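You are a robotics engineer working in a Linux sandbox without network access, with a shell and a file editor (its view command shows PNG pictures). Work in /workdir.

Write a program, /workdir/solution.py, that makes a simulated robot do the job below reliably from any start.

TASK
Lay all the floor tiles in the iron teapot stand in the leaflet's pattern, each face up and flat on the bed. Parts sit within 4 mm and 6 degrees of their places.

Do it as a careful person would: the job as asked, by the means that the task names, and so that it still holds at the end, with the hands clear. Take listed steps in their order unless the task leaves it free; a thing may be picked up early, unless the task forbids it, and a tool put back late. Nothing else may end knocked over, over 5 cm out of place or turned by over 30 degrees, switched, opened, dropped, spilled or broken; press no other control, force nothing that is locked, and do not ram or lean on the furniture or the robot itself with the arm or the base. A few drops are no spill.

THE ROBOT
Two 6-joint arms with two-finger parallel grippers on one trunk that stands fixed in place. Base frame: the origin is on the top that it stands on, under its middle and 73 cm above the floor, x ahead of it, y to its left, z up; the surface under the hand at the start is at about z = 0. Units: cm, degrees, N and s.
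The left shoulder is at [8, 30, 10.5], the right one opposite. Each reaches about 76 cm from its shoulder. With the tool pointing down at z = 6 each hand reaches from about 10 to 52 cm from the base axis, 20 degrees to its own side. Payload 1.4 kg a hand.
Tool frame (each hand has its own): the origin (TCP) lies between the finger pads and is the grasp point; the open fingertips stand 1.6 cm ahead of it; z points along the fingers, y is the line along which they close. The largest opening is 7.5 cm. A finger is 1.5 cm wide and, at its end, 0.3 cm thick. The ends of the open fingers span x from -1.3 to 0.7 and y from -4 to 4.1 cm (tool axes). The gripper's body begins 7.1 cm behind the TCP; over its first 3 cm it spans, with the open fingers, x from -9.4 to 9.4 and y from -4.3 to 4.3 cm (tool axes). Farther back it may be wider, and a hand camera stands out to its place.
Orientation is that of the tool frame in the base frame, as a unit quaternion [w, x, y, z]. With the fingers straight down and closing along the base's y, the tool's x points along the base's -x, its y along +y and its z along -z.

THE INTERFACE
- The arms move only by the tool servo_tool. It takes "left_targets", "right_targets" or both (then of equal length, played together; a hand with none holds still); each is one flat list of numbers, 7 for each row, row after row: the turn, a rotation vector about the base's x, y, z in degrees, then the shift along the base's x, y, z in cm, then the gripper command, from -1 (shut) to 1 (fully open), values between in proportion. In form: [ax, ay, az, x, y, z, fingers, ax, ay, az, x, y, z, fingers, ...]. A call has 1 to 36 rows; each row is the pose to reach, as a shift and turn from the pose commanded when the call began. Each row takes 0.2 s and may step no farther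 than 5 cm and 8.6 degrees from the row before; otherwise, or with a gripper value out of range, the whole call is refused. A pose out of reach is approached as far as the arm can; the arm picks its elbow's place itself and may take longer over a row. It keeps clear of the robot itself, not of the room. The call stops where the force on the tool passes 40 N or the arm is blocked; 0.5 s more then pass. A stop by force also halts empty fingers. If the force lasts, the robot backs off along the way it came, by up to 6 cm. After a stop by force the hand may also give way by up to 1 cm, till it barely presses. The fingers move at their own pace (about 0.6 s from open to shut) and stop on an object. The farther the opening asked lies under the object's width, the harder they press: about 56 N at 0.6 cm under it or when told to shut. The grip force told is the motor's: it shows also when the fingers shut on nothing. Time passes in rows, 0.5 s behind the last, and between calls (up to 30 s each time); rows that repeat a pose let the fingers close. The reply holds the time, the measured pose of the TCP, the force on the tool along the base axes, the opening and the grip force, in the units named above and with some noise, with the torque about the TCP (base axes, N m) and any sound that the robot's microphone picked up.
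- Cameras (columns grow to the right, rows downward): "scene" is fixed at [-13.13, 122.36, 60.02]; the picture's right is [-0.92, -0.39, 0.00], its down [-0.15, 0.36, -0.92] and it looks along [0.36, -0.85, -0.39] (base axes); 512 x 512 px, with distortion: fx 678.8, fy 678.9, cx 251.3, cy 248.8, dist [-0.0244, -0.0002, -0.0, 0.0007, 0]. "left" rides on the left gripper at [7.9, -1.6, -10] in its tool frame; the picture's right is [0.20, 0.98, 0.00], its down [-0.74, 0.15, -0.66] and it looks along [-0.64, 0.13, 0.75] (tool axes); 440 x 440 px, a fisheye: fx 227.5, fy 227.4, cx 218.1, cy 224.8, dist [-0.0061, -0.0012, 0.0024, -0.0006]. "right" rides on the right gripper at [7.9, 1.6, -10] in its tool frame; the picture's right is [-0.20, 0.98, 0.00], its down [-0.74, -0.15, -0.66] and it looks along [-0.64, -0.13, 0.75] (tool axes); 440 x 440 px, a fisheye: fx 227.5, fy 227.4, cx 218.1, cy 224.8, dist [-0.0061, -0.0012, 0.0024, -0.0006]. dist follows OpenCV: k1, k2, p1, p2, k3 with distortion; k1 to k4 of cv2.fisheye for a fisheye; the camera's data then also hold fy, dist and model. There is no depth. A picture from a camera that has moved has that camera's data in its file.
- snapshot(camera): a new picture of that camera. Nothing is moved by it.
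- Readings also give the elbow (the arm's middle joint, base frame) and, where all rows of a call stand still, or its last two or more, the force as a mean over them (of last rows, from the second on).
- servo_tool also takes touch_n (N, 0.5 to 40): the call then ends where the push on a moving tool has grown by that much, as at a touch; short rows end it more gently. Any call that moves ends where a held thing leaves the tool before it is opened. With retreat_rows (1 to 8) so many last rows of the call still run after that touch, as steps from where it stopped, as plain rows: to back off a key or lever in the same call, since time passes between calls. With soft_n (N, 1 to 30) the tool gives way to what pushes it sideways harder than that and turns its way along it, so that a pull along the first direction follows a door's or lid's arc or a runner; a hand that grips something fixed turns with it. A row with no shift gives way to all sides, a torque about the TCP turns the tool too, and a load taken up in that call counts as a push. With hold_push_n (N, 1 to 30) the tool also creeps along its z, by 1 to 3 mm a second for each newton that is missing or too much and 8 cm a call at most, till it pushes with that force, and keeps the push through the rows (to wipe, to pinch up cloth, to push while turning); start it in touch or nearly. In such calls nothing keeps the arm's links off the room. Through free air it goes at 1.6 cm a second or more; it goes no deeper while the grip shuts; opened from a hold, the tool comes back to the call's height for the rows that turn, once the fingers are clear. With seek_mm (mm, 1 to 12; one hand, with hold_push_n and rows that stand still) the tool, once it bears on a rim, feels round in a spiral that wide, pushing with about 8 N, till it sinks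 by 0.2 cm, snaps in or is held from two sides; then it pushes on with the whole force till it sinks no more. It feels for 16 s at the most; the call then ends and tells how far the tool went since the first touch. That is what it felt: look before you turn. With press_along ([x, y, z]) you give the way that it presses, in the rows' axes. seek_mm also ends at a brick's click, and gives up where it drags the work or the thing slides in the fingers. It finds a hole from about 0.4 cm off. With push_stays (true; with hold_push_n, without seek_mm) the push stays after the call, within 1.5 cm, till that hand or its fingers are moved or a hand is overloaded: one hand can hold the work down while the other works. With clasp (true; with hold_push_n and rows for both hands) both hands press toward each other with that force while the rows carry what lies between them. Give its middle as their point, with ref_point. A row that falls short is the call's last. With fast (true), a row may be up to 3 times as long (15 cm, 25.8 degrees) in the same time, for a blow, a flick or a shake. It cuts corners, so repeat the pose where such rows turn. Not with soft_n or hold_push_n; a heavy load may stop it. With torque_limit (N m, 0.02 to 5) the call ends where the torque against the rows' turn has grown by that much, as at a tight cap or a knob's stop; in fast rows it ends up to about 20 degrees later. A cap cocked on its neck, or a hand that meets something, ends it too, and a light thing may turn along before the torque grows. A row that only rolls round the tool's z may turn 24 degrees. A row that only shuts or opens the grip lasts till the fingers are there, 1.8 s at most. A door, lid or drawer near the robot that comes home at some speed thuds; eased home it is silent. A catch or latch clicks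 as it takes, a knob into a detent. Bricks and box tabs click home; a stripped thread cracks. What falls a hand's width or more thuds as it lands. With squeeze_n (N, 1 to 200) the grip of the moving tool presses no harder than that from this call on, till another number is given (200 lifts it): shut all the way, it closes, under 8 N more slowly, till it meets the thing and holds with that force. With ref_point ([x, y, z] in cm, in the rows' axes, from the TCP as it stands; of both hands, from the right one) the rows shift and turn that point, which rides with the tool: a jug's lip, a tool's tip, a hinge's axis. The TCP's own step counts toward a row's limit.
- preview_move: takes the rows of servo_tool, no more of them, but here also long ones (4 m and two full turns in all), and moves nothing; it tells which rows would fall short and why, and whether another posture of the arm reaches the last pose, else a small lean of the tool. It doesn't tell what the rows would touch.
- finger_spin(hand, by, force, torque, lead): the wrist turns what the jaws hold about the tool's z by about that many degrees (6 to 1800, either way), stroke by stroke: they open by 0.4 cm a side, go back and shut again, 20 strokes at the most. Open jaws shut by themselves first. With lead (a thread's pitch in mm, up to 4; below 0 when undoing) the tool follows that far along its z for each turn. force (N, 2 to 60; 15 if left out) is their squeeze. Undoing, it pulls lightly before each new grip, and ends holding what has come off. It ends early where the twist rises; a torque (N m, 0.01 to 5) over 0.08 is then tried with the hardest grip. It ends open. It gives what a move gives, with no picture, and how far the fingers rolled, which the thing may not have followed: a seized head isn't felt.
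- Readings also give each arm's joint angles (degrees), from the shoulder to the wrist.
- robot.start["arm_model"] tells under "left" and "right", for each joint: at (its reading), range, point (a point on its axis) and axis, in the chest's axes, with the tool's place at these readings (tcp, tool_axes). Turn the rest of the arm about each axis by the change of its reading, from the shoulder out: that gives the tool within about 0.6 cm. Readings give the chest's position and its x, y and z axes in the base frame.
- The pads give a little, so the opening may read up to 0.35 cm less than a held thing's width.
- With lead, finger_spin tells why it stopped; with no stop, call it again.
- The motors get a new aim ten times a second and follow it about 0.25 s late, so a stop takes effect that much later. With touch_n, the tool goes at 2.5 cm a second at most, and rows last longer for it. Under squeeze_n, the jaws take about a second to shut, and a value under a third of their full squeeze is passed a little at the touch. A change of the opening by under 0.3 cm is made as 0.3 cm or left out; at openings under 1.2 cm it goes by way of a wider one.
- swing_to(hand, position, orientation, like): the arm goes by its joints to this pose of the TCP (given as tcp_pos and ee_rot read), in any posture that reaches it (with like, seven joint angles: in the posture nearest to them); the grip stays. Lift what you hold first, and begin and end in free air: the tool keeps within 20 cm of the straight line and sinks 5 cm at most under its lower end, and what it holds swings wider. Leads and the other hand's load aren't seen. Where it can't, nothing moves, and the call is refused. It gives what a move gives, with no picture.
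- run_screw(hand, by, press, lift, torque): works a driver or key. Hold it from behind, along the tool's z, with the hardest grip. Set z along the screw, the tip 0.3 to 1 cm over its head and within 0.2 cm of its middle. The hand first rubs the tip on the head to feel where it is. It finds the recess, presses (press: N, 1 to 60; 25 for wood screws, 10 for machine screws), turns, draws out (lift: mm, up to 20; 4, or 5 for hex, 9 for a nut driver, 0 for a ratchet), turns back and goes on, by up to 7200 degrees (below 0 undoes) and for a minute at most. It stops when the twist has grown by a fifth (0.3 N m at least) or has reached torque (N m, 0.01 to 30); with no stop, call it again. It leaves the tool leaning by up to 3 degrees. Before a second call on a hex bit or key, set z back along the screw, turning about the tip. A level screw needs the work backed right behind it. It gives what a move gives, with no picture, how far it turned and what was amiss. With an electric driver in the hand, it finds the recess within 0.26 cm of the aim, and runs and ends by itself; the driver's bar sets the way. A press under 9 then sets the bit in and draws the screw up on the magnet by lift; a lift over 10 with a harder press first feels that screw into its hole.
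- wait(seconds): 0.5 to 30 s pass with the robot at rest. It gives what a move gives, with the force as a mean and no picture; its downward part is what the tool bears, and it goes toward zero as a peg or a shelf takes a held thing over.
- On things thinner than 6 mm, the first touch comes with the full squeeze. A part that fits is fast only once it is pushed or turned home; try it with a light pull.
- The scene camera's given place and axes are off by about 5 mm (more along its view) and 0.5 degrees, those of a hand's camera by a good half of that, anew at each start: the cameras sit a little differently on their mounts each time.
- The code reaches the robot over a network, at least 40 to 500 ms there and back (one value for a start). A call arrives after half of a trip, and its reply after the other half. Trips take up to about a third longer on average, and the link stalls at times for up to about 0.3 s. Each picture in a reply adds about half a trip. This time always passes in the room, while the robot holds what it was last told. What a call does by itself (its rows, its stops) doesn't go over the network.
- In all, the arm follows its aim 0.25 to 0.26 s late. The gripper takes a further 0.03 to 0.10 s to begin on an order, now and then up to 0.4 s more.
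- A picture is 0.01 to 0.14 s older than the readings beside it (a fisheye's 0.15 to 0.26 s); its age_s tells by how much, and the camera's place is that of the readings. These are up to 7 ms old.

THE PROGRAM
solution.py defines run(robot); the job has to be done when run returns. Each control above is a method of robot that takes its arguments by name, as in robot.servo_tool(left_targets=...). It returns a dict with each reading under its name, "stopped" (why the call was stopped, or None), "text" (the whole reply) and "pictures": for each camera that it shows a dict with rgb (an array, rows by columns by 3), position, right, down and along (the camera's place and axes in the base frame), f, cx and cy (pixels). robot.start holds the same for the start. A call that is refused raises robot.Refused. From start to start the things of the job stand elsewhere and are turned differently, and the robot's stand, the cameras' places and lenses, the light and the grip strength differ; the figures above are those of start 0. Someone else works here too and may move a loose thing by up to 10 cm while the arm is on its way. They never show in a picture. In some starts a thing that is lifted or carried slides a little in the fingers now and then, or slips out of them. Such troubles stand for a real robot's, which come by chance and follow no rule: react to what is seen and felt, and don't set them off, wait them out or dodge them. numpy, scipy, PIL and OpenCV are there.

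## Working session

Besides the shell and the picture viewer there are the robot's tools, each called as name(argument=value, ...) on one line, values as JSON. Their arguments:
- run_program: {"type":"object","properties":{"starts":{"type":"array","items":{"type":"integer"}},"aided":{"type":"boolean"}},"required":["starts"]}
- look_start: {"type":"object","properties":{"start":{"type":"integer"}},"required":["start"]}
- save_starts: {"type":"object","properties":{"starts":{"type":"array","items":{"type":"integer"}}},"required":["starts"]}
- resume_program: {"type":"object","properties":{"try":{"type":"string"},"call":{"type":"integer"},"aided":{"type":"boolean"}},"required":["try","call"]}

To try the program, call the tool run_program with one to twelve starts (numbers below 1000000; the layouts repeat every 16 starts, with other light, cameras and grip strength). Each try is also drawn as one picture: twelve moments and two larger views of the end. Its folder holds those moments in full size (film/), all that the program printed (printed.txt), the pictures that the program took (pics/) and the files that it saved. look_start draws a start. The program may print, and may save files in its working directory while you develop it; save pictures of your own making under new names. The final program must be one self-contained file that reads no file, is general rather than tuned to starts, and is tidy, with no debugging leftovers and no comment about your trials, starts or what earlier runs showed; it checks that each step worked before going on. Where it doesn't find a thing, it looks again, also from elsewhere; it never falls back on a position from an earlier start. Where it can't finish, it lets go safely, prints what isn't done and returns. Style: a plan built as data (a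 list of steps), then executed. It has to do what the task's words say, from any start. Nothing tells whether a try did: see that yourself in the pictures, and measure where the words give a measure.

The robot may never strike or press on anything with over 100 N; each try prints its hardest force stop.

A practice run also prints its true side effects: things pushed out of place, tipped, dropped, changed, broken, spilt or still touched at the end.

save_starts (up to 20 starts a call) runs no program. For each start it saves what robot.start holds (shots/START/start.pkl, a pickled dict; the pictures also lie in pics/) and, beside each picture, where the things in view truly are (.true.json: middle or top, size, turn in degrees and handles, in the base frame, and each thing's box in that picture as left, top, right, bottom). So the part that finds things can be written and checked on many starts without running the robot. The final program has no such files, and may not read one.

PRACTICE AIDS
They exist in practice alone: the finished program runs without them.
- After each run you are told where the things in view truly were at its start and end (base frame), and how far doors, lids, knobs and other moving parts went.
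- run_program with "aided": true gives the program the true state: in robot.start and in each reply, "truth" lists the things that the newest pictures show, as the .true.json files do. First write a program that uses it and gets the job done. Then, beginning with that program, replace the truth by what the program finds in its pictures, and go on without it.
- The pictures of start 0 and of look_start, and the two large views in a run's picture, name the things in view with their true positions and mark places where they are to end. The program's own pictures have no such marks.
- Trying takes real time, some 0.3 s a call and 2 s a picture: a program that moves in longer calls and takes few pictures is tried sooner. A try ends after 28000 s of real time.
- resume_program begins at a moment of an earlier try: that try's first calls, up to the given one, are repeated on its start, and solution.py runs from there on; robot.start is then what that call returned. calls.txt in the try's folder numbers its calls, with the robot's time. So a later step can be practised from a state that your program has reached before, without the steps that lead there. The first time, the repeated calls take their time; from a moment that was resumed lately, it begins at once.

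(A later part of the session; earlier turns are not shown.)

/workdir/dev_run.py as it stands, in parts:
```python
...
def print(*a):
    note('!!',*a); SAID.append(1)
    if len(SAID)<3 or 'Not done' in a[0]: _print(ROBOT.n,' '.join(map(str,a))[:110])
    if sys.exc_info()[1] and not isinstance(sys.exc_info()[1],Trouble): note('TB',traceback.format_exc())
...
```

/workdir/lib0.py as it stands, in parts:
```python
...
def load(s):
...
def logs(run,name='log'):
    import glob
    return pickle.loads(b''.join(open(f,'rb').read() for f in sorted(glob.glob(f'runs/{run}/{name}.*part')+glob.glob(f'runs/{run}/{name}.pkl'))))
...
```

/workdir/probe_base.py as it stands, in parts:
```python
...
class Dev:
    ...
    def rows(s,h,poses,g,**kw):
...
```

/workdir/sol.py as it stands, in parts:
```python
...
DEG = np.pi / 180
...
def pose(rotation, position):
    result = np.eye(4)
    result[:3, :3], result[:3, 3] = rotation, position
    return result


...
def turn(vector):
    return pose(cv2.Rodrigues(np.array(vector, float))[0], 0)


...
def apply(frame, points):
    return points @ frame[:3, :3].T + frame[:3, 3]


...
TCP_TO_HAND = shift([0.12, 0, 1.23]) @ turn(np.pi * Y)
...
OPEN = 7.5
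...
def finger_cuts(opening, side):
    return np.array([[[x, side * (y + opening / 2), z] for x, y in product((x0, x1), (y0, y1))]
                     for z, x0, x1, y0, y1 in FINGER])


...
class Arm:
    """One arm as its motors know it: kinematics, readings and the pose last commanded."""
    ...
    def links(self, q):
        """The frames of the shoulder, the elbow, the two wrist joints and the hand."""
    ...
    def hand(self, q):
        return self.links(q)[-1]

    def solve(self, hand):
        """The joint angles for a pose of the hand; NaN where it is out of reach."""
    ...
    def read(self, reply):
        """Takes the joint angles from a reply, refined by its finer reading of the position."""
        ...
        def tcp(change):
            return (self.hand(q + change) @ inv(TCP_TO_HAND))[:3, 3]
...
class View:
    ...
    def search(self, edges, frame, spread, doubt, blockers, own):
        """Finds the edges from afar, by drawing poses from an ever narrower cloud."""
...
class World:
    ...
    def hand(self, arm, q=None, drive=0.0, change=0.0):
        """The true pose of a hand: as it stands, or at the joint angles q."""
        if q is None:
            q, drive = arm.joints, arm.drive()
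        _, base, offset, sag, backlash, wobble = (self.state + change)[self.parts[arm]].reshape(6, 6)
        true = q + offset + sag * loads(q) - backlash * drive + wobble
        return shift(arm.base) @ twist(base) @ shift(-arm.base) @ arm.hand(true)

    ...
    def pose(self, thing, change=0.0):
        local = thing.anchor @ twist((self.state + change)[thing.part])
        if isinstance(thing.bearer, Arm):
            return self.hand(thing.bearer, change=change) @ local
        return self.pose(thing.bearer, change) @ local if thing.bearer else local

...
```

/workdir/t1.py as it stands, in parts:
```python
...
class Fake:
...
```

View /workdir/v/a.png

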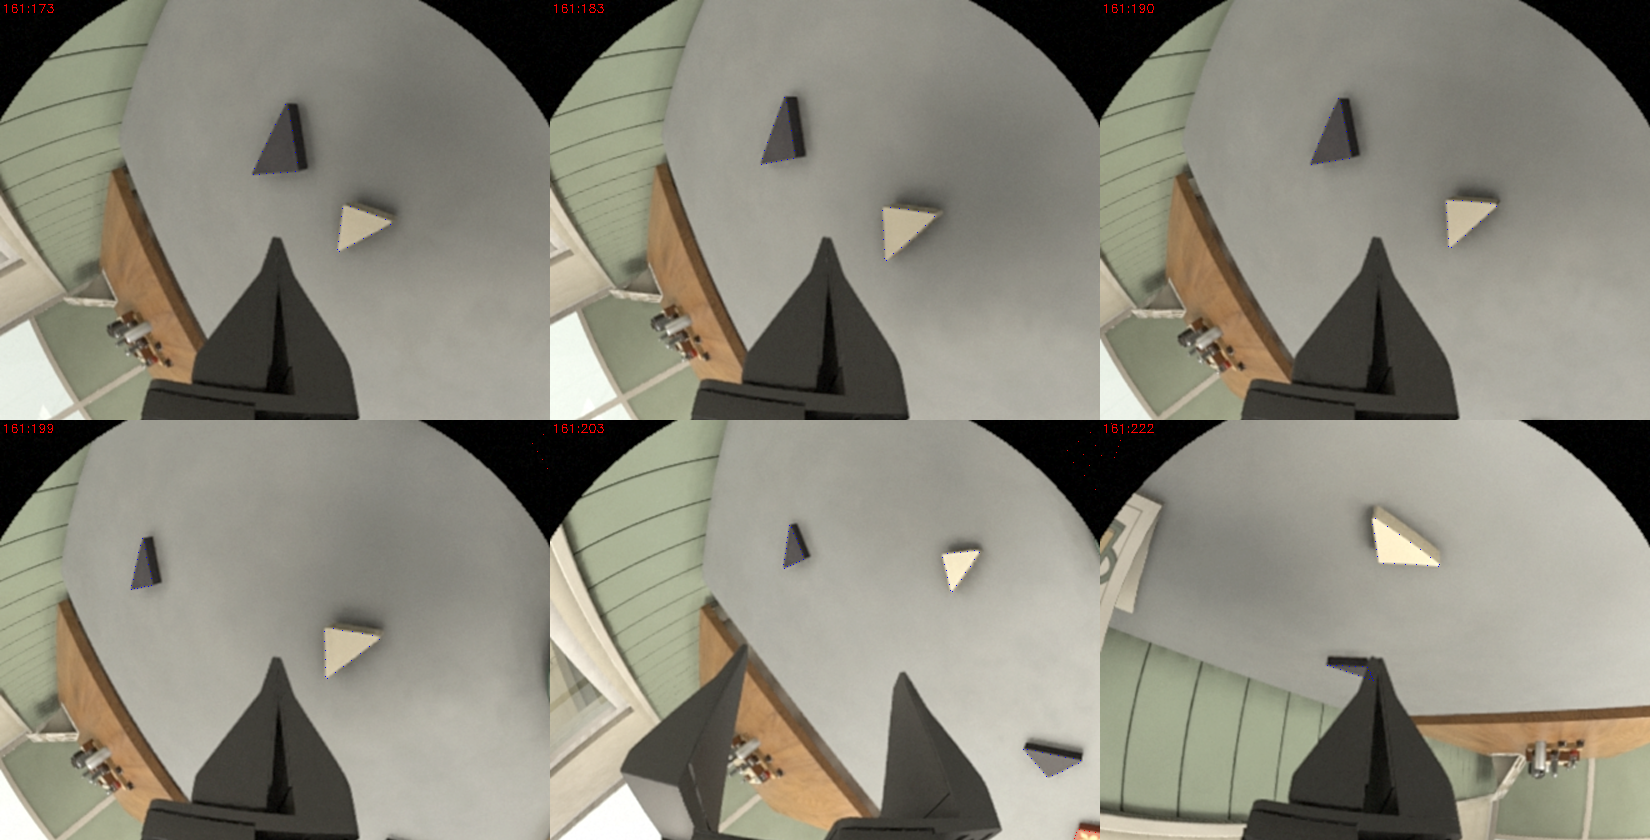

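```bash
cd /workdir && head -1 runs/033_start156/trace.txt | tr ';' '\n'; grep -v -E "check_hold|  sink|  unload|  slide|hover" runs/033_start156/trace.txt | cut -c1-200 | tail -n +2 | head -150
```

```text
  48   learn 16 leaflet True stand [34.08 -5.66 89.94]18
 small triangle [23.19 37.79  3.77]7
 short border [32.36 19.16 -0.11]9
 large triangle [ 51.8   27.04 136.93]8
 long border [ 22.25 -12.67  93.69]8
 short border [ 41.46 -30.8   66.64]10
 small triangle [ 15.4    3.41 104.8 ]7
 red flower [52.3  14.04 56.91]8
 small triangle [ 16.8  -16.72 -99.22]5
 large triangle [  0.28  20.53 116.15]3
 long border [44.96 -4.17 88.25]8
 small triangle [ 8.96 -0.48 46.57]4
 red flower [ 21.85 -30.66  22.07]6
 blue flower [36.59 35.56 49.99]7
 large triangle [  37.21  -47.02 -167.69]7
 large triangle [ 33.23 -35.74  92.62]4
  48 confirm red flower [52.3  14.04 56.91]
  51   confirm red flower [52.28 14.05 56.94]
  51 take red flower [52.28 14.05 56.94] left 270 35
  65   take [-0.04 -0.32  0.26 -0.2  -0.04  0.08] open 4.96
  65 set_aside [38.72 26.3  56.94]
  78   let_go 
  78 take long border [ 22.27 -12.66  93.7 ] right 0 0
  91   take [ 0.03 -0.02 -0.07 -0.37  0.1  -0.02] open 2.07
 119   let_go [ 0.1  -0.03 -0.    0.01  0.05]
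 119 take long border [45.01 -4.15 88.22] right 0 12
 135   take [-0.09 -0.02 -0.14  0.2   0.19  0.1 ] open 2.07
 165   let_go [ 0.27  0.08  0.    0.02 -0.04]
 165 set_right long border [ 0.27  0.08  0.    0.02 -0.04]
 186   drag True [ 0.08 -0.27 -0.  ]
 186 confirm long border [38.89 -5.89 89.83]
 189   confirm long border [38.82 -5.79 89.69]
 189   set_right [-0.15  0.06  0.    0.03 -0.29]
 189 take short border [32.39 19.18 -0.06] left 0 0
 203   take [ 0.02  0.04  0.05  0.1  -0.23  0.16] open 2.07
 234   let_go [-0.04  0.05  0.    0.02 -0.55]
 234 set_right long border [-0.18  0.02 -0.    0.04 -0.17]
 258 !! lay the short border at (-11.9, 0): the right arm stopped: it fell short
 268   find_stand stand [34.12 -5.62 90.01]
 270 set_right long border [-0.17  0.05 -0.    0.04 -0.24]
 289   drag True [0.05 0.17 0.  ]
 289 confirm long border [38.85 -5.62 89.77]
 292   confirm long border [38.77 -5.59 89.73]
 292   set_right [ 0.04  0.09  0.    0.04 -0.28]
 292 take short border [ 41.49 -30.77  66.63] right 0 0
 304   take [ 0.04 -0.03  0.08 -0.3   0.1  -0.03] open 2.07
 330   let_go [-0.01  0.06  0.    0.02 -0.08]
 341 take small triangle [23.21 37.81  3.86] left 0 0
 356   take [-0.12  0.06 -0.08  0.18  0.26 -0.4 ] open 2.31
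 382   let_go [-0.09 -0.06  0.    0.02 -0.56]
 393 take small triangle [ 16.83 -16.66 -99.1 ] right 180 0
 408   take [-0.07  0.01 -0.02  0.05  0.03  0.98] open 2.31
 446   let_go [0.04 0.   0.   0.01 0.46]
 454 take small triangle [ 9.   -0.44 46.55] right 0 0
 465   take [ 0.1   0.01 -0.01  0.58 -0.39 -0.49] open 2.31
 489   let_go [-0.06 -0.05 -0.    0.02  0.33]
 507 take small triangle [ 15.43   3.44 104.91] left 180 0
 521   take [-0.03 -0.    0.03 -0.03  0.1   0.06] open 2.31
 521 set_aside [ 18.72   1.3  164.91]
 534   let_go 
 543 take small triangle [ 18.61   1.29 164.7 ] right 180 0
 556   take [-0.06  0.03  0.03 -0.67  0.11  0.69] open 2.31
 592   let_go [-0.    0.09  0.    0.02 -1.45]
 592 take red flower [ 21.88 -30.65  21.97] right 270 0
 604   take [-0.02 -0.09 -0.01 -0.15 -0.26 -0.06] open 4.96
 634   let_go [-0.16  0.07  0.    0.02  0.25]
 634 take red flower [ 38.44  26.34 146.32] left 180 0
 647   take [-0.06 -0.03  0.05 -0.12 -0.09 -0.17] open 4.96
 647 set_aside [ 21.22   1.3  146.32]
 660   let_go 
 660 take red flower [21.29  1.39 56.16] right 0 0
 674   take [ 0.14 -0.01  0.07  0.21 -0.31  0.05] open 4.96
 701   let_go [0.   0.02 0.   0.02 0.38]
 701 take large triangle [ 33.26 -35.7   92.42] right 180 0
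 714   take [ 0.06  0.04 -0.08 -0.05  0.1   0.13] open 3.37
 754   let_go [-0.12 -0.02  0.    0.03 -0.17]
 763   best_pose large triangle merit 0.99 [ 32.27  -2.03 -89.86] z 1.29 tilt 1 check
 763 take large triangle [ 51.87  27.09 137.17] left 180 12
 780   take [ 0.07 -0.   -0.05 -0.05 -0.    0.01] open 3.37
 813 !! lay the large triangle at (3.6, -1.82): it doesn't go in
 821   find_stand stand [34.17 -5.61 89.96]
 821 set_aside [ 28.72  38.8  -60.54]
 836   let_go 
 838 take large triangle [ 28.29  38.42 -60.92] left 180 0
 850   take [-0.06 -0.   -0.07  0.32 -0.17 -0.03] open 3.37
 881   let_go [ 0.05 -0.02  0.    0.03  0.01]
 892   best_pose large triangle merit 1.03 [36.13 -1.82 90.15] z 1.36 tilt 3 check
 892 take large triangle [  37.27  -47.   -167.74] right 180 0
 904   take [ 0.19  0.01 -0.05 -0.07 -0.16 -0.07] open 3.37
 929   let_go [-0.03 -0.05  0.    0.03 -0.31]
1017 push large triangle [  0.29  20.56 116.32] left tilt 20 [-2.5  0.   0. ]
1021 !! lay the large triangle at (-3.6, -1.82): the left arm has no free way
1024   find_stand stand [34.14 -5.67 89.97]
1157 push large triangle [  0.28  20.56 116.32] left tilt 35 [-0.  -2.5  0. ]
1171 confirm large triangle [  0.29  19.05 116.31]
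1175   confirm large triangle [  0.09  20.07 116.85]
1180 push large triangle [  0.09  20.07 116.85] right tilt 35 [ 1.91 -4.62  0.  ]
1198 confirm large triangle [  1.65  16.41 116.89]
1207   confirm large triangle [  1.71  17.69 106.2 ]
1211 push large triangle [  1.71  17.69 106.2 ] right tilt 20 [ 1.91 -4.62  0.  ]
1215 !! lay the large triangle at (-3.6, -1.82): the right arm has no free way
1219   find_stand stand [34.15 -5.67 89.97]
1339 push large triangle [  1.71  17.69 106.2 ] left tilt 0 [-1.77  1.77  0.  ]
1355 take large triangle [  1.36  17.72 101.95] left 180 -12
1358 !! lay the large triangle at (-3.6, -1.82): the left hand can't come down to a large triangle
1363   find_stand stand [34.14 -5.67 89.97]
1385 push large triangle [  1.36  17.72 101.95] right tilt 35 [ 1.91 -4.62  0.  ]
1389 !! lay the large triangle at (-3.6, -1.82): the right hand can't come down to a large triangle
1393   find_stand stand [34.14 -5.67 89.98]
1506 push large triangle [  1.36  17.72 101.95] right tilt 35 [ 1.91 -4.62  0.  ]
1510 !! lay the large triangle at (-3.6, -1.82): the right hand can't come down to a large triangle
1514   find_stand stand [34.14 -5.67 89.98]
1670 push large triangle [  1.36  17.72 101.95] right tilt 35 [ 1.91 -4.62  0.  ]
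1674 !! lay the large triangle at (-3.6, -1.82): the right hand can't come down to a large triangle
1678   find_stand stand [34.13 -5.66 89.98]
1833 confirm large triangle [  1.36  17.72 101.95]
1837   confirm large triangle [  1.34  17.74 101.94]
1837 !! lay the large triangle at (-3.6, -1.82): no hand can get at a large triangle
1840   find_stand stand [34.13 -5.66 89.99]
1990 push large triangle [  1.34  17.74 101.93] right tilt 35 [-2.31  0.96  0.  ]
2004 confirm large triangle [ -0.07  18.34 101.88]
2005   confirm GONE
2005 !! lay the large triangle at (-3.6, -1.82): a large triangle has gone from its place
2023 !! lay the large triangle at (-3.6, -1.82): the stand isn't to be seen
2041 !! lay the large triangle at (-3.6, -1.82): the stand isn't to be seen
2059 !! lay the large triangle at (-3.6, -1.82): the stand isn't to be seen
2077 !! lay the large triangle at (-3.6, -1.82): the stand isn't to be seen
2095 !! lay the large triangle at (-3.6, -1.82): the stand isn't to be seen
2113 !! lay the large triangle at (-3.6, -1.82): the stand isn't to be seen
2131 !! lay the large triangle at (-3.6, -1.82): the stand isn't to be seen
2149 !! lay the large triangle at (-3.6, -1.82): the stand isn't to be seen
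2149 !! Not done: lay the large triangle at (-3.6, -1.82); lay the blue flower at (0, 0); check the whole pattern
2150 !! take the hands away: the right arm has no free way
2151 !! take the hands away: the right arm has no free way
2152 !! take the hands away: the right arm has no free way
2152 !! Not done: take the hands away
```

View /workdir/runs/033_start156/film.png

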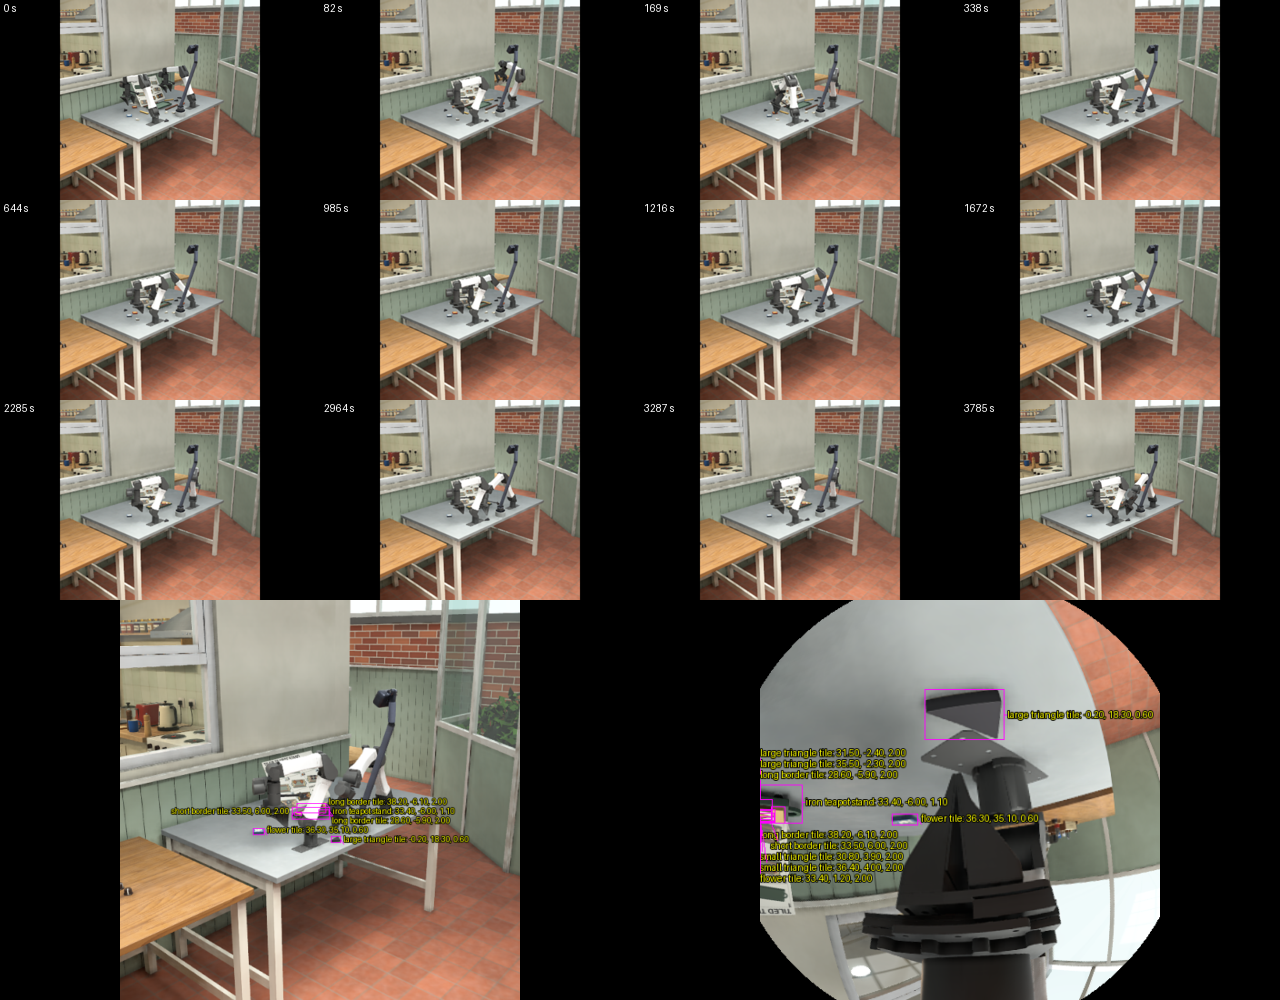

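```bash
cd /workdir && cat > a41.py <<'EOF'
import sys,lib0,re,collections
run,lo,hi=sys.argv[1].split(':'); L=lib0.logs(run.replace('/','_start'))
prev=None;cnt=0
for n in range(int(lo),min(int(hi),len(L))):
    name,kw,rep,_=L[n]
    if name=='preview_move':
        arm=list(kw)[0][:5]; rows=len(list(kw.values())[0])//7
        print(n,arm,rows,rep.get('text',rep)[:int(sys.argv[2]) if len(sys.argv)>2 else 400].replace('\n',' | '))
EOF
python3 a41.py 033/156:1012:1023 600; python3 a41.py 033/156:1208:1216 600;  python3 a41.py 033/156:1353:1359 600; python3 a41.py 033/156:1384:1390 600; python3 a41.py 033/156:1988:2008 600; ls -d runs/*_start{12,28,44,60,76,92,108,124,140,156} 2>/dev/null
```

```text
1012 left_ 25 left hand would fall short: row 25 (row 25: the arm would meet the robot's body; short by 3.2 cm and 0.0 degrees; no clear posture reaches the last pose from here)
1013 right 22 right hand would fall short: row 18, 19, 20, 21, 22 (row 18: the arm would meet the robot's body; short by 0.7 cm and 1.0 degrees; no clear posture reaches the last pose from here)
1014 right 22 right hand would fall short: row 19, 20, 21, 22 (row 19: the arm would meet the other arm; short by 0.3 cm and 0.0 degrees; no clear posture reaches the last pose from here)
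1015 right 26 right hand would fall short: row 23, 24, 25, 26 (row 23: the arm would meet the other arm; short by 2.0 cm and 2.0 degrees; another posture of the arm reaches the last pose)
1016 left_ 24 left hand would fall short: row 14, 15, 16, 17, 18, 19, 20, 21, 22, 23, 24 (row 14: the arm would meet the other arm; short by 3.8 cm and 7.0 degrees; no clear posture reaches the last pose from here)
1017 left_ 24 left hand would fall short: row 14, 15, 16, 17, 18, 19, 20, 21, 22, 23, 24 (row 14: the arm would meet the other arm; short by 3.8 cm and 7.0 degrees; no clear posture reaches the last pose from here)
1019 right 22 every row is in reach
1021 left_ 24 left hand would fall short: row 23, 24 (row 23: the arm would meet the robot's body; short by 1.4 cm and 1.0 degrees; no clear posture reaches the last pose from here)
1022 right 26 every row is in reach
1208 left_ 25 left hand would fall short: row 25 (row 25: the arm would meet the robot's body; short by 4.2 cm and 0.0 degrees; no clear posture reaches the last pose from here)
1209 left_ 25 left hand would fall short: row 25 (row 25: the arm would meet the robot's body; short by 4.2 cm and 0.0 degrees; no clear posture reaches the last pose from here)
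1210 right 25 right hand would fall short: row 24, 25 (row 24: the arm would meet the other arm; short by 1.0 cm and 2.0 degrees; no clear posture reaches the last pose from here)
1211 right 25 right hand would fall short: row 24, 25 (row 24: the arm would meet the other arm; short by 1.0 cm and 2.0 degrees; no clear posture reaches the last pose from here; it does with the tool turned by [14.0, 5.0, -1.0] degrees about the base axes)
1213 left_ 25 every row is in reach
1215 right 25 right hand would fall short: row 23, 24, 25 (row 23: the arm would meet the other arm; short by 5.2 cm and 10.0 degrees; no clear posture reaches the last pose from here; it does with the tool turned by [14.0, 5.0, -1.0] degrees about the base axes)
1354 left_ 15 every row is in reach
1355 left_ 15 every row is in reach
1356 left_ 15 every row is in reach
1358 left_ 4 left hand would fall short: row 4 (row 4: the arm would meet the robot's body; short by 4.3 cm and 0.0 degrees; no clear posture reaches the last pose from here)
1384 right 23 every row is in reach
1385 right 23 every row is in reach
1387 right 23 every row is in reach
1389 right 4 right hand would fall short: row 4 (row 4: the arm would meet the robot's body; short by 3.3 cm and 0.0 degrees; no clear posture reaches the last pose from here)
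1988 right 26 right hand would fall short: row 26 (row 26: the arm would meet the robot's body; short by 2.9 cm and 0.0 degrees; no clear posture reaches the last pose from here)
1989 right 25 every row is in reach
1990 right 25 every row is in reach
1992 right 25 every row is in reach
1994 right 4 every row is in reach
2005 right 22 right hand would fall short: row 3, 4, 5, 6, 7, 8, 9, 10, 11, 12, 13, 14, 15, 16, 17, 18, 19, 20, 21, 22 (row 3: the arm would meet the other arm; short by 0.3 cm and 4.0 degrees; another posture of the arm reaches the last pose)
2006 right 23 right hand would fall short: row 2, 3, 4, 5, 6, 7, 8, 9, 10, 11, 12, 13, 14, 15, 16, 17, 18 (row 2: the arm would meet the other arm; short by 2.1 cm and 2.0 degrees; another posture of the arm reaches the last pose)
2007 right 24 right hand would fall short: row 2, 3, 4, 5, 6, 7, 8, 9, 10, 11, 12, 13, 14, 15, 16, 17 (row 2: the arm would meet the other arm; short by 1.9 cm and 4.0 degrees; another posture of the arm reaches the last pose)
runs/008_start12
runs/018_start60
runs/020_start92
runs/031_start140
runs/033_start156
```

```bash
cd /workdir && for r in 018_start60 020_start92 031_start140; do echo == $r; grep -E "push|!!|take large|set_aside" runs/$r/trace.txt | cut -c1-150 | tail -16; done; echo == 134; grep -E "push|!!|set_aside|^ *[0-9]+ take" runs/033_start134/trace.txt | cut -c1-150
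```

```text
== 018_start60
  64 set_aside [38.73 26.26 56.87]
 132 !! lay the long border at (0, -4.7): a long border has slipped in the fingers
 138 !! lay the long border at (0, -4.7): Matrix is not positive definite
 142 !! lay the long border at (0, -4.7): Matrix is not positive definite
 146 !! lay the long border at (0, -4.7): Matrix is not positive definite
 150 !! lay the long border at (0, -4.7): Matrix is not positive definite
 154 !! lay the long border at (0, -4.7): Matrix is not positive definite
 158 !! lay the long border at (0, -4.7): Matrix is not positive definite
 162 !! lay the long border at (0, -4.7): Matrix is not positive definite
 166 !! lay the long border at (0, -4.7): Matrix is not positive definite
 170 !! lay the long border at (0, -4.7): Matrix is not positive definite
 170 !! Not done: lay the long border at (0, -4.7); lay the short border at (11.9, 0); lay the short border at (-11.9, 0); lay the small triangle at (
 171 set_aside [ 21.23  -1.24 100.5 ]
 173 !! take the hands away: the right arm stopped: stopped in row 17 (right hand): the held thing left the tool; the commanded pose is now the measur
== 020_start92
 567 set_aside [ 21.24   1.28 146.2 ]
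 627 take large triangle [ 33.28 -35.71  92.59] right 180 0
 662 take large triangle [ 51.86  27.05 137.17] left 180 12
 719 take large triangle [  37.27  -46.99 -167.91] right 180 0
 857 push large triangle [  0.3   20.55 116.35] left tilt 20 [-2.5  0.   0. ]
 861 !! lay the large triangle at (-3.6, -1.82): the left arm has no free way
 869 push large triangle [  0.3   20.55 116.35] left tilt 35 [-0. -5.  0.]
 897 take large triangle [  0.35  17.67 120.54] right 0 35
 902 !! lay the large triangle at (-3.6, -1.82): the right hand can't come down to a large triangle
 918 push large triangle [  0.35  17.67 120.54] left tilt 35 [ 3.54 -3.54  0.  ]
 940 push large triangle [ 3.42 15.3  94.46] right tilt 20 [ 3.54 -3.54  0.  ]
 964 take large triangle [ 6.61 12.81 98.48] right 0 12
 967 !! lay the large triangle at (-3.6, -1.82): the right arm has no free way
 976 take large triangle [ 6.61 12.81 98.47] right 0 25
 990 set_aside [21.24  1.28 98.47]
1003 take large triangle [21.34  1.09 98.2 ] right 0 0
== 031_start140
 621 take large triangle [ 33.25 -35.68  92.43] right 180 0
 669 take large triangle [ 51.83  27.05 137.2 ] left 180 12
 714 take large triangle [  37.2   -46.98 -168.32] right 180 0
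 857 push large triangle [  0.3   20.6  116.24] left tilt 20 [-2.5  0.   0. ]
 861 !! lay the large triangle at (-3.6, -1.82): the left arm has no free way
 873 push large triangle [  0.3   20.6  116.24] left tilt 35 [-0. -5.  0.]
 888 take large triangle [  0.28  18.62 118.82] right 0 35
 891 !! lay the large triangle at (-3.6, -1.82): the right arm has no free way
 899 push large triangle [  0.28  18.62 118.82] left tilt 20 [ 3.54 -3.54  0.  ]
 925 take large triangle [  3.98  16.22 119.38] right 0 25
 928 !! lay the large triangle at (-3.6, -1.82): the right arm has no free way
 940 take large triangle [  3.98  16.22 119.38] right 0 35
 943 !! lay the large triangle at (-3.6, -1.82): the right hand can't come down to a large triangle
 955 take large triangle [  3.98  16.22 119.39] right 0 43
 969 set_aside [18.72  1.36 59.39]
 989 take large triangle [18.69  1.13 59.18] right 0 0
== 134
  51 take large triangle [ 52.18 -39.46   4.34] right 0 25
  65 set_aside [ 40.   -36.68  34.34]
  78 take short border [ 56.36 -48.06 152.28] right 180 25
  92 set_aside [  30.    -39.18 -117.72]
 105 take long border [ 20.96 -16.25  79.77] right 0 0
 142 take long border [ 45.02 -10.89  98.29] right 0 0
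 146 !! lay the long border at (0, -4.7): a long border isn't to be seen where it lay
 170 take long border [48.87 -1.67 97.72] right 180 -12
 249 take short border [  29.84  -39.12 -117.86] right 0 0
 288 take short border [27.49 12.48 36.75] right 0 12
 345 take small triangle [15.87  8.52 85.88] left 180 0
 390 take small triangle [ 42.44 -41.72  92.16] right 180 0
 444 take small triangle [ 39.49   5.46 160.47] right 0 0
 483 take small triangle [ 17.38 -37.77 -87.52] right 0 -12
 495 set_aside [  25.    -44.18 -147.52]
 508 take small triangle [  25.    -44.12 -147.03] right 180 0
 576 take red flower [ 44.3  -27.47  28.32] right 0 0
 619 take red flower [ 9.17 -4.85  0.33] right 0 -12
 670 take large triangle [ 35.17 -42.58 132.58] right 180 0
 674 !! lay the large triangle at (3.6, 1.82): a large triangle doesn't lie as it was last seen
 680 take large triangle [ 35.71 -42.37 -92.67] right 180 0
 733 take large triangle [ 39.8  -36.56  34.87] right 0 0
 770 take large triangle [  46.63   14.01 -112.77] left 0 0
 781 !! lay the large triangle at (-3.6, 1.82): the fingers missed a large triangle
 791 take large triangle [  47.19   13.9  -112.37] left 180 0
 800 !! lay the large triangle at (-3.6, 1.82): the fingers missed a large triangle
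 810 take large triangle [  47.34   13.97 -112.66] left 0 0
 823 set_aside [  20.      0.82 -112.66]
 837 take large triangle [  20.08    0.69 -111.74] right 180 0
 972 push large triangle [  5.77  15.96 153.01] right tilt 35 [-0. -5.  0.]
 976 !! lay the large triangle at (-3.6, -1.82): the right hand can't come down to a large triangle
1142 !! lay the large triangle at (-3.6, -1.82): no hand can get at a large triangle
1314 !! lay the large triangle at (-3.6, -1.82): no hand can get at a large triangle
1488 !! lay the large triangle at (-3.6, -1.82): no hand can get at a large triangle
1596 push large triangle [  5.78  15.9  153.13] left tilt 0 [2.5 0.  0. ]
1617 take large triangle [  7.44  16.55 157.81] right 180 0
1622 !! lay the large triangle at (-3.6, -1.82): the right hand can't come down to a large triangle
1640 take large triangle [  7.44  16.56 157.84] left 180 -12
1652 set_aside [20.   -1.68 67.84]
1666 take large triangle [19.93 -1.6  67.99] right 0 0
1704 take blue flower [38.2  29.44 41.74] left 0 0
1718 set_aside [20.    0.82 41.74]
1731 take blue flower [20.12  1.2  42.09] right 0 0
```

```bash
cd /workdir && cat src/20_things.py | sed -n 95,143p; cat lib0.py | head -40; cat t1.py | head -30
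```

```text
             for (a, b, _), (c, d, _) in zip(sides(STAND_OUTSIDE), sides(STAND_INSIDE))]
RIM_SOLIDS = [faces(raised(part, 0.95, 2.0)) for part in RIM_PARTS]
# The stand as seen from above: outlines with their heights.
RELIEF = [(STAND_OUTSIDE, BED), *((part, RIM) for part in RIM_PARTS),
          *((rectangle(2.7, 7.0) + [x, 0], RIM) for x in (-15.1, 15.1))]
STAND_SOLIDS = [faces(raised(outline, 0, top)) for outline, top in RELIEF]

# The leaflet leans back from its front edge, which is its x axis. The wall is behind its foot.
LEAFLET = np.array([[x, y, z] for x in (-21, 21) for y, z in [(0, 0), (15.3, 26.5), (19.3, 0)]])
LEAFLET_PICTURES = np.array(list(product((-13.2, 0, 13.3), (0.16, 0.44, 0.73))))

FOOT_PLATES = [rectangle(7, 20) + [6, y] for y in (30, -30)]
FEET = [rectangle(10, 10), *FOOT_PLATES]  # where the robot stands on the table

# Tiles are set this far outward of their places, to leave room for those that follow.
LEEWAY = {LONG: (0, 0.04), SHORT: (0.04, 0), SMALL: (0.11, 0.09), RED_FLOWER: (0.11, 0),
          LARGE: (0.07, 0.1), BLUE_FLOWER: (0, 0)}


@dataclass(eq=False)
class Slot:
    """A tile's place in the stand."""
    kind: Kind
    x: float
    y: float
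    degrees: float

    def __post_init__(self):
        self.pose = level(self.x, self.y, self.degrees * DEG, BED)
        self.aim = shift([*np.sign([self.x, self.y]) * LEEWAY[self.kind], 0]) @ self.pose
        self.mouth = RIM if self.kind in BORDERS else BED + THICK  # the top of its surround

    def __str__(self):
        return f"{self.kind.name} at ({self.x}, {self.y})"


# The pattern as the leaflet shows it, in the order of its steps and in the stand's frame.
PATTERN = [
    Slot(LONG, 0, 4.7, 0), Slot(LONG, 0, -4.7, 0),
    Slot(SHORT, 11.9, 0, 90), Slot(SHORT, -11.9, 0, 90),
    Slot(SMALL, 9.885, 2.685, -45), Slot(SMALL, 9.885, -2.685, -135),
    Slot(SMALL, -9.885, 2.685, 45), Slot(SMALL, -9.885, -2.685, 135),
    Slot(RED_FLOWER, 7.2, 0, 45), Slot(RED_FLOWER, -7.2, 0, 45),
    Slot(LARGE, 3.6, 1.82, 180), Slot(LARGE, 3.6, -1.82, 0),
    Slot(LARGE, -3.6, 1.82, 180), Slot(LARGE, -3.6, -1.82, 0),
    Slot(BLUE_FLOWER, 0, 0, 45),
]
NEEDED = Counter(slot.kind for slot in PATTERN)

import pickle, json, numpy as np, cv2
def load(s):
    d=pickle.load(open(f'shots/{s}/start.pkl','rb'))
    t={}
    allt=[]
    for c in ['scene','left','right']:
        for th in json.load(open(f'shots/{s}/pics/000_{c}.true.json'))['things']:
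            key=(th['name'],tuple(th.get('centre',th.get('top'))))
            if key not in t: t[key]=th; allt.append(th)
    return d,allt
def logs(run,name='log'):
    import glob
    return pickle.loads(b''.join(open(f,'rb').read() for f in sorted(glob.glob(f'runs/{run}/{name}.*part')+glob.glob(f'runs/{run}/{name}.pkl'))))
def sheet(ims,name,cols=4,scale=1):
    ims=list(ims)
    while len(ims)%cols: ims.append(ims[0]*0)
    im=np.vstack([np.hstack(ims[i:i+cols]) for i in range(0,len(ims),cols)])
    cv2.imwrite(name,cv2.resize(np.ascontiguousarray(im[...,::-1]),None,fx=scale,fy=scale,interpolation=cv2.INTER_CUBIC if scale>1 else cv2.INTER_AREA))
import os; os.environ['OMP_NUM_THREADS']='1'; os.environ['OPENBLAS_NUM_THREADS']='1'
from sol import *
from lib0 import *
import sys,time
np.set_printoptions(precision=2,suppress=True,linewidth=200)
class Fake:
    def __init__(s,start): s.start=start
    def preview_move(s,**k): return {'text':''}
def overlay(w,v,sc=2):
    im=cv2.resize(v.rgb.astype(np.uint8),None,fx=sc,fy=sc,interpolation=cv2.INTER_CUBIC)
    for t in w.things:
        P=apply(inv(v.camera)@w.pose(t),t.kind.border)
        for p in v.lens.project(P)[P[:,2]>0]: cv2.circle(im,tuple(int(x) for x in ((p+.5)*sc-.5)*16),14,(0,255,0) if t.seen_in is v else (255,0,255),-1,cv2.LINE_AA,4)
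    for p in v.lens.project(apply(inv(w.mount(v.arm)),FINGER_EDGES.points)) if v.opening>7.3 else []: cv2.circle(im,tuple(int(x) for x in ((p+.5)*sc-.5)*16),10,(255,255,0),-1,cv2.LINE_AA,4)
    return im[:int(320*sc)]
def colours(v,sc=2):
    pal=np.array([[160,160,160],[0,160,0],[255,120,0],[255,255,255],[0,0,0],[0,0,255],[255,0,255]],np.uint8)
    return cv2.resize(pal[v.colours]//(2-v.clear[...,None]),None,fx=sc,fy=sc,interpolation=cv2.INTER_NEAREST)[:int(320*sc)]
def replay(run):
    L=logs(run); r=Fake(L[0][2]); arms=[Arm(r,'left',1),Arm(r,'right',-1)]; w=World(r,arms); V=[]
    for name,kw,rep,_ in L[1:]:
        if name=='servo_tool':
            for a in arms:
                k=a.name+'_targets'
                if k in kw:
                    row=np.array(kw[k][-7:]); t=a.aim@inv(TCP_TO_HAND); a.read(rep)
                    a.aim=pose(turn(row[:3]*DEG)[:3,:3]@t[:3,:3],t[:3,3]+row[3:6])@TCP_TO_HAND
        elif name=='snapshot' and kw['camera']!='scene':
            a=[a for a in arms if a.name==kw['camera']][0]; V.append(View(a,w.lenses[a],rep['pictures'][a.name]['rgb']))
    return w,V
```

```bash
cd /workdir && cat > a42.py <<'EOF'
# collect preview verdicts from all logged runs
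from t6 import *
import glob,re
out=[]
for d in sorted(glob.glob('runs/0*_start*')):
    run=d[5:]
    if not glob.glob(d+'/log.*part'): continue
    try: L=logs(run)
    except Exception as e: print(run,'bad'); continue
    if 'pictures' not in L[0][2] or 'left' not in L[0][2]['pictures'] or 'right' not in L[0][2]['pictures']: continue
    r=Fake(L[0][2]); arms=[Arm(r,'left',1),Arm(r,'right',-1)]
    for n,(name,kw,rep,_) in enumerate(L):
        for a,o in zip(arms,arms[::-1]):
            k=a.name+'_targets'
            if name=='swing_to' and kw['hand']==a.name and 'stopped' in rep: a.read(rep); a.aim=a.hand(a.joints)
            if k not in kw: continue
            t=a.aim@inv(TCP_TO_HAND); rows=np.array(kw[k]).reshape(-1,7)
            H=[pose(turn(row[:3]*DEG)[:3,:3]@t[:3,:3],t[:3,3]+row[3:6])@TCP_TO_HAND for row in (rows if name=='preview_move' else rows[-1:])]
            if name=='servo_tool' and 'stopped' in rep:
                a.read(rep); a.aim=H[-1]
                if rep['stopped'] or 'out of reach' in rep['text']: a.aim=a.hand(a.joints)
            elif name=='preview_move' and 'text' in rep:
                if 'meet' in rep['text'] or H[-1][0,3]<19:
                    out.append(dict(run=run,n=n,arm=a.name,start=a.aim,H=np.array(H),opening=(rows[-1,6]+1)*OPEN/2,now=a.opening,other=o.joints.copy(),text=rep['text']))
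    print(run,len(out),end='; ',flush=True)
pickle.dump(out,open('prev.pkl','wb'))
EOF
python3 a42.py 2>&1 | tail -5 | cut -c1-1500
```

```text
026_start101 35; 026_start111 97; 026_start96 144; 027_start101 316; 027_start111 359; 027_start96 374; 028_start114 380; 028_start115 414; 028_start116 438; 028_start117 463; 028_start118 621; 028_start119 645; 028_start120 721; 028_start121 812; 028_start122 849; 028_start123 906; 028_start125 951; 028_start126 976; 031_start128 1080; 031_start129 1126; 031_start130 1173; 031_start131 1210; 031_start132 1234; 031_start133 1266; 031_start136 1343; 031_start140 1579; 031_start143 1639; 031_start146 1659; 031_start152 1738; 032_start114 1739; 032_start129 1741; 032_start146 1742; 032_start147 1743; 032_start162 1745; 032_start178 1746; 032_start194 1749; 033_start134 2509; 033_start135 2531; 033_start137 2618; 033_start138 2653; 033_start139 2729; 033_start141 2813; 033_start142 2842; 033_start156 4040; 033_start161 4061; 033_start163 4099; 033_start164 4121; 033_start210 4178; 
```

```bash
cd /workdir && cat > a43.py <<'EOF'
from t6 import *
import re
P=pickle.load(open('prev.pkl','rb'))
L0=pickle.load(open('shots/0/start.pkl','rb')); r=Fake(L0); A={'left':Arm(r,'left',1),'right':Arm(r,'right',-1)}
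c=Counter(); S=[]
for p in P:
    a=A[p['arm']]; m=re.search(r'\(row (\d+): ([^;]*); short by ([\d.]+) cm and ([\d.]+) deg',p['text'])
    H=[p['start'],*p['H']]
    first=int(m[1]) if m else len(H)
    c[m[2] if m else p['text'][:30]]+=1
    for i in range(max(1,first-3),first): S.append((p['arm'],a.solve(H[i]),p['opening'],p['now'],p['other'],'ok',p['run'],p['n']))
    if m and 'meet' in m[2]:
        why='body' if 'body' in m[2] else 'other' if 'other' in m[2] else 'self'
        d=norm((H[first]-H[first-1])[:3,3]); tcp=lambda h:(h@inv(TCP_TO_HAND))[:3,3]; d=norm(tcp(H[first])-tcp(H[first-1]))
        f=np.clip(1-float(m[3])/max(d,1e-3),0,1)
        S.append((p['arm'],a.solve(H[first]),p['opening'],p['now'],p['other'],why,p['run'],p['n']))
        q=a.solve(H[first-1])*(1-f)+f*a.solve(H[first])
        S.append((p['arm'],q,p['opening'],p['now'],p['other'],'edge '+why,p['run'],p['n']))
        if first==len(H)-1: c['f %.1f'%f]+=1
print(c)
S=[s for s in S if not np.isnan(s[1]).any()]
pickle.dump(S,open('prevS.pkl','wb')); print(Counter(s[5] for s in S))
EOF
python3 a43.py
```

```text
Counter({'every row is in reach': 1921, "the arm would meet the robot's body": 1810, 'the arm would meet the other arm': 447, 'f 0.3': 285, 'f 0.0': 223, 'f 0.1': 206, 'f 0.4': 177, 'f 0.2': 152, 'f 0.5': 139, 'f 0.6': 116, 'f 0.7': 95, 'f 0.8': 46, 'f 0.9': 26})
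Counter({'ok': 12239, 'body': 1810, 'edge body': 1810, 'other': 447, 'edge other': 447})
```

```bash
cd /workdir && cat > a44.py <<'EOF'
from t6 import *
S=pickle.load(open('prevS.pkl','rb'))
L0=pickle.load(open('shots/0/start.pkl','rb')); r=Fake(L0); A={'left':Arm(r,'left',1),'right':Arm(r,'right',-1)}
def segd(P,a,b):
    a,b=np.array(a,float),np.array(b,float); t=np.clip((P-a)@(b-a)/((b-a)@(b-a)),0,1); return norm(P-a-t[:,None]*(b-a),axis=1)
def boxd(P,c,h): return norm(np.maximum(abs(P-c)-h,0),axis=1)
def line(a,b,n=8): return np.linspace(a,b,n)
def parts(a,q,op):
    l=a.links(q); h=l[4]
    cuts=np.hstack([finger_cuts(op,s) for s in (1,-1)])
    return {'fing':apply(h,np.vstack([*cuts,*(cuts[1:]+cuts[:-1])/2])),
     'body':apply(h,np.vstack([line((-9.3,y,z),(9.5,y,z)) for y in(-4.3,0,4.3) for z in (8.3,11.3)])),
     'motor':apply(h,line((4.5,0,17.8),(4.5,0,11))),
     'cam':apply(h,line((-7.8,-1.6,11.2),(-7.8,1.6,11.2))),
     'j5':apply(l[3],line((0,0,0),(-5.2,0,0))),
     'j4':apply(l[2],line((0,0,0),(0,0,3))),
     'fore':apply(l[1],line((-5.8,0,1.4),(0,0,25.2),20))}
OB={'plate':lambda P:np.minimum(*(boxd(P,[6,y,1],[3.5,10,1]) for y in(30,-30))),
    'col':lambda P:np.minimum(*(segd(P,[6,y,0],[6,y,6]) for y in(30,-30))),
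    'pole':lambda P:segd(P,(-1.2,0,10.5),(-15.9,0,54.5)),
    'post':lambda P:segd(P,(0,0,0),(0,0,8))}
def feats(s):
    p=parts(A[s[0]],s[1],s[2]); return {k+'-'+o:f(P).min() for k,P in p.items() for o,f in OB.items()}
if __name__=='__main__':
    F=[feats(s) for s in S]; pickle.dump(F,open('prevF.pkl','wb'))
    lab=np.array([s[5] for s in S])
    for k in F[0]:
        v=np.array([f[k] for f in F]); ok=v[lab=='ok']; e=v[lab=='edge body']; b=v[lab=='body']
        lo=np.percentile(ok,[0,.1,1]); print(k.ljust(12),'ok',lo,'edge',np.percentile(e,[0,1,5,25,50]),'blocked below edge 1%:',(b<np.percentile(np.r_[e,ok],.3)).sum())
EOF
python3 a44.py
```

```text
fing-plate   ok [0.64 0.95 2.61] edge [0.88 1.09 1.84 2.98 4.09] blocked below edge 1%: 533
fing-col     ok [5.92 6.23 8.39] edge [ 7.14  8.01  8.79 10.62 11.4 ] blocked below edge 1%: 52
fing-pole    ok [4.06 5.13 6.12] edge [ 4.84  5.78  8.09 11.61 13.21] blocked below edge 1%: 7
fing-post    ok [4.45 5.21 6.14] edge [ 4.21  5.59  7.82 11.6  13.24] blocked below edge 1%: 35
body-plate   ok [2.11 5.01 6.75] edge [ 5.05  7.45  8.58 10.4  11.33] blocked below edge 1%: 32
body-col     ok [5.31 6.03 8.8 ] edge [ 7.77 10.04 11.11 12.85 13.94] blocked below edge 1%: 22
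body-pole    ok [2.29 2.6  2.93] edge [3.06 4.05 5.34 7.28 9.13] blocked below edge 1%: 4
body-post    ok [2.26 2.77 4.52] edge [3.18 4.27 5.31 7.39 9.82] blocked below edge 1%: 8
motor-plate  ok [10.3  11.02 12.75] edge [ 9.8  11.04 12.13 14.11 15.16] blocked below edge 1%: 286
motor-col    ok [14.38 15.58 17.55] edge [15.03 16.08 17.35 18.73 19.68] blocked below edge 1%: 173
motor-pole   ok [ 7.94  9.02 10.49] edge [ 7.86  8.7  10.58 12.72 15.27] blocked below edge 1%: 42
motor-post   ok [ 9.14 10.71 12.13] edge [ 8.96 10.24 11.23 14.54 17.03] blocked below edge 1%: 142
cam-plate    ok [ 4.67  7.2  10.46] edge [ 6.73 10.67 12.59 14.56 15.59] blocked below edge 1%: 7
cam-col      ok [ 9.27  9.85 12.42] edge [11.82 13.94 14.95 17.27 19.56] blocked below edge 1%: 2
cam-pole     ok [4.49 5.39 5.39] edge [ 5.96  6.73  8.09 11.51 15.78] blocked below edge 1%: 0
cam-post     ok [4.53 5.83 7.57] edge [ 5.24  6.7   8.38 12.57 17.29] blocked below edge 1%: 20
j5-plate     ok [12.34 15.55 18.27] edge [16.41 17.76 18.82 20.75 21.63] blocked below edge 1%: 40
j5-col       ok [16.37 16.97 20.65] edge [19.44 20.41 21.64 23.7  24.77] blocked below edge 1%: 98
j5-pole      ok [6.32 6.89 8.29] edge [ 6.74  7.09  8.43 11.36 14.43] blocked below edge 1%: 55
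j5-post      ok [ 9.21 10.29 12.68] edge [ 8.97 10.6  11.93 14.65 17.61] blocked below edge 1%: 133
j4-plate     ok [14.43 20.26 22.64] edge [20.28 21.74 23.05 25.16 26.02] blocked below edge 1%: 90
j4-col       ok [17.33 22.82 25.25] edge [23.73 25.73 26.94 28.38 29.27] blocked below edge 1%: 34
j4-pole      ok [6.73 8.56 9.8 ] edge [ 6.66  8.36  9.57 12.76 15.3 ] blocked below edge 1%: 55
j4-post      ok [12.08 12.99 15.79] edge [ 9.87 11.09 13.78 18.98 21.27] blocked below edge 1%: 97
fore-plate   ok [15.4  21.36 24.9 ] edge [20.43 23.74 25.78 28.08 28.94] blocked below edge 1%: 29
fore-col     ok [17.33 24.21 27.36] edge [24.29 28.17 29.26 30.61 31.47] blocked below edge 1%: 8
fore-pole    ok [6.75 8.03 9.62] edge [ 6.67  8.25  9.5  12.67 15.2 ] blocked below edge 1%: 56
fore-post    ok [13.2  14.29 17.4 ] edge [10.72 12.05 15.38 20.65 23.23] blocked below edge 1%: 75
```

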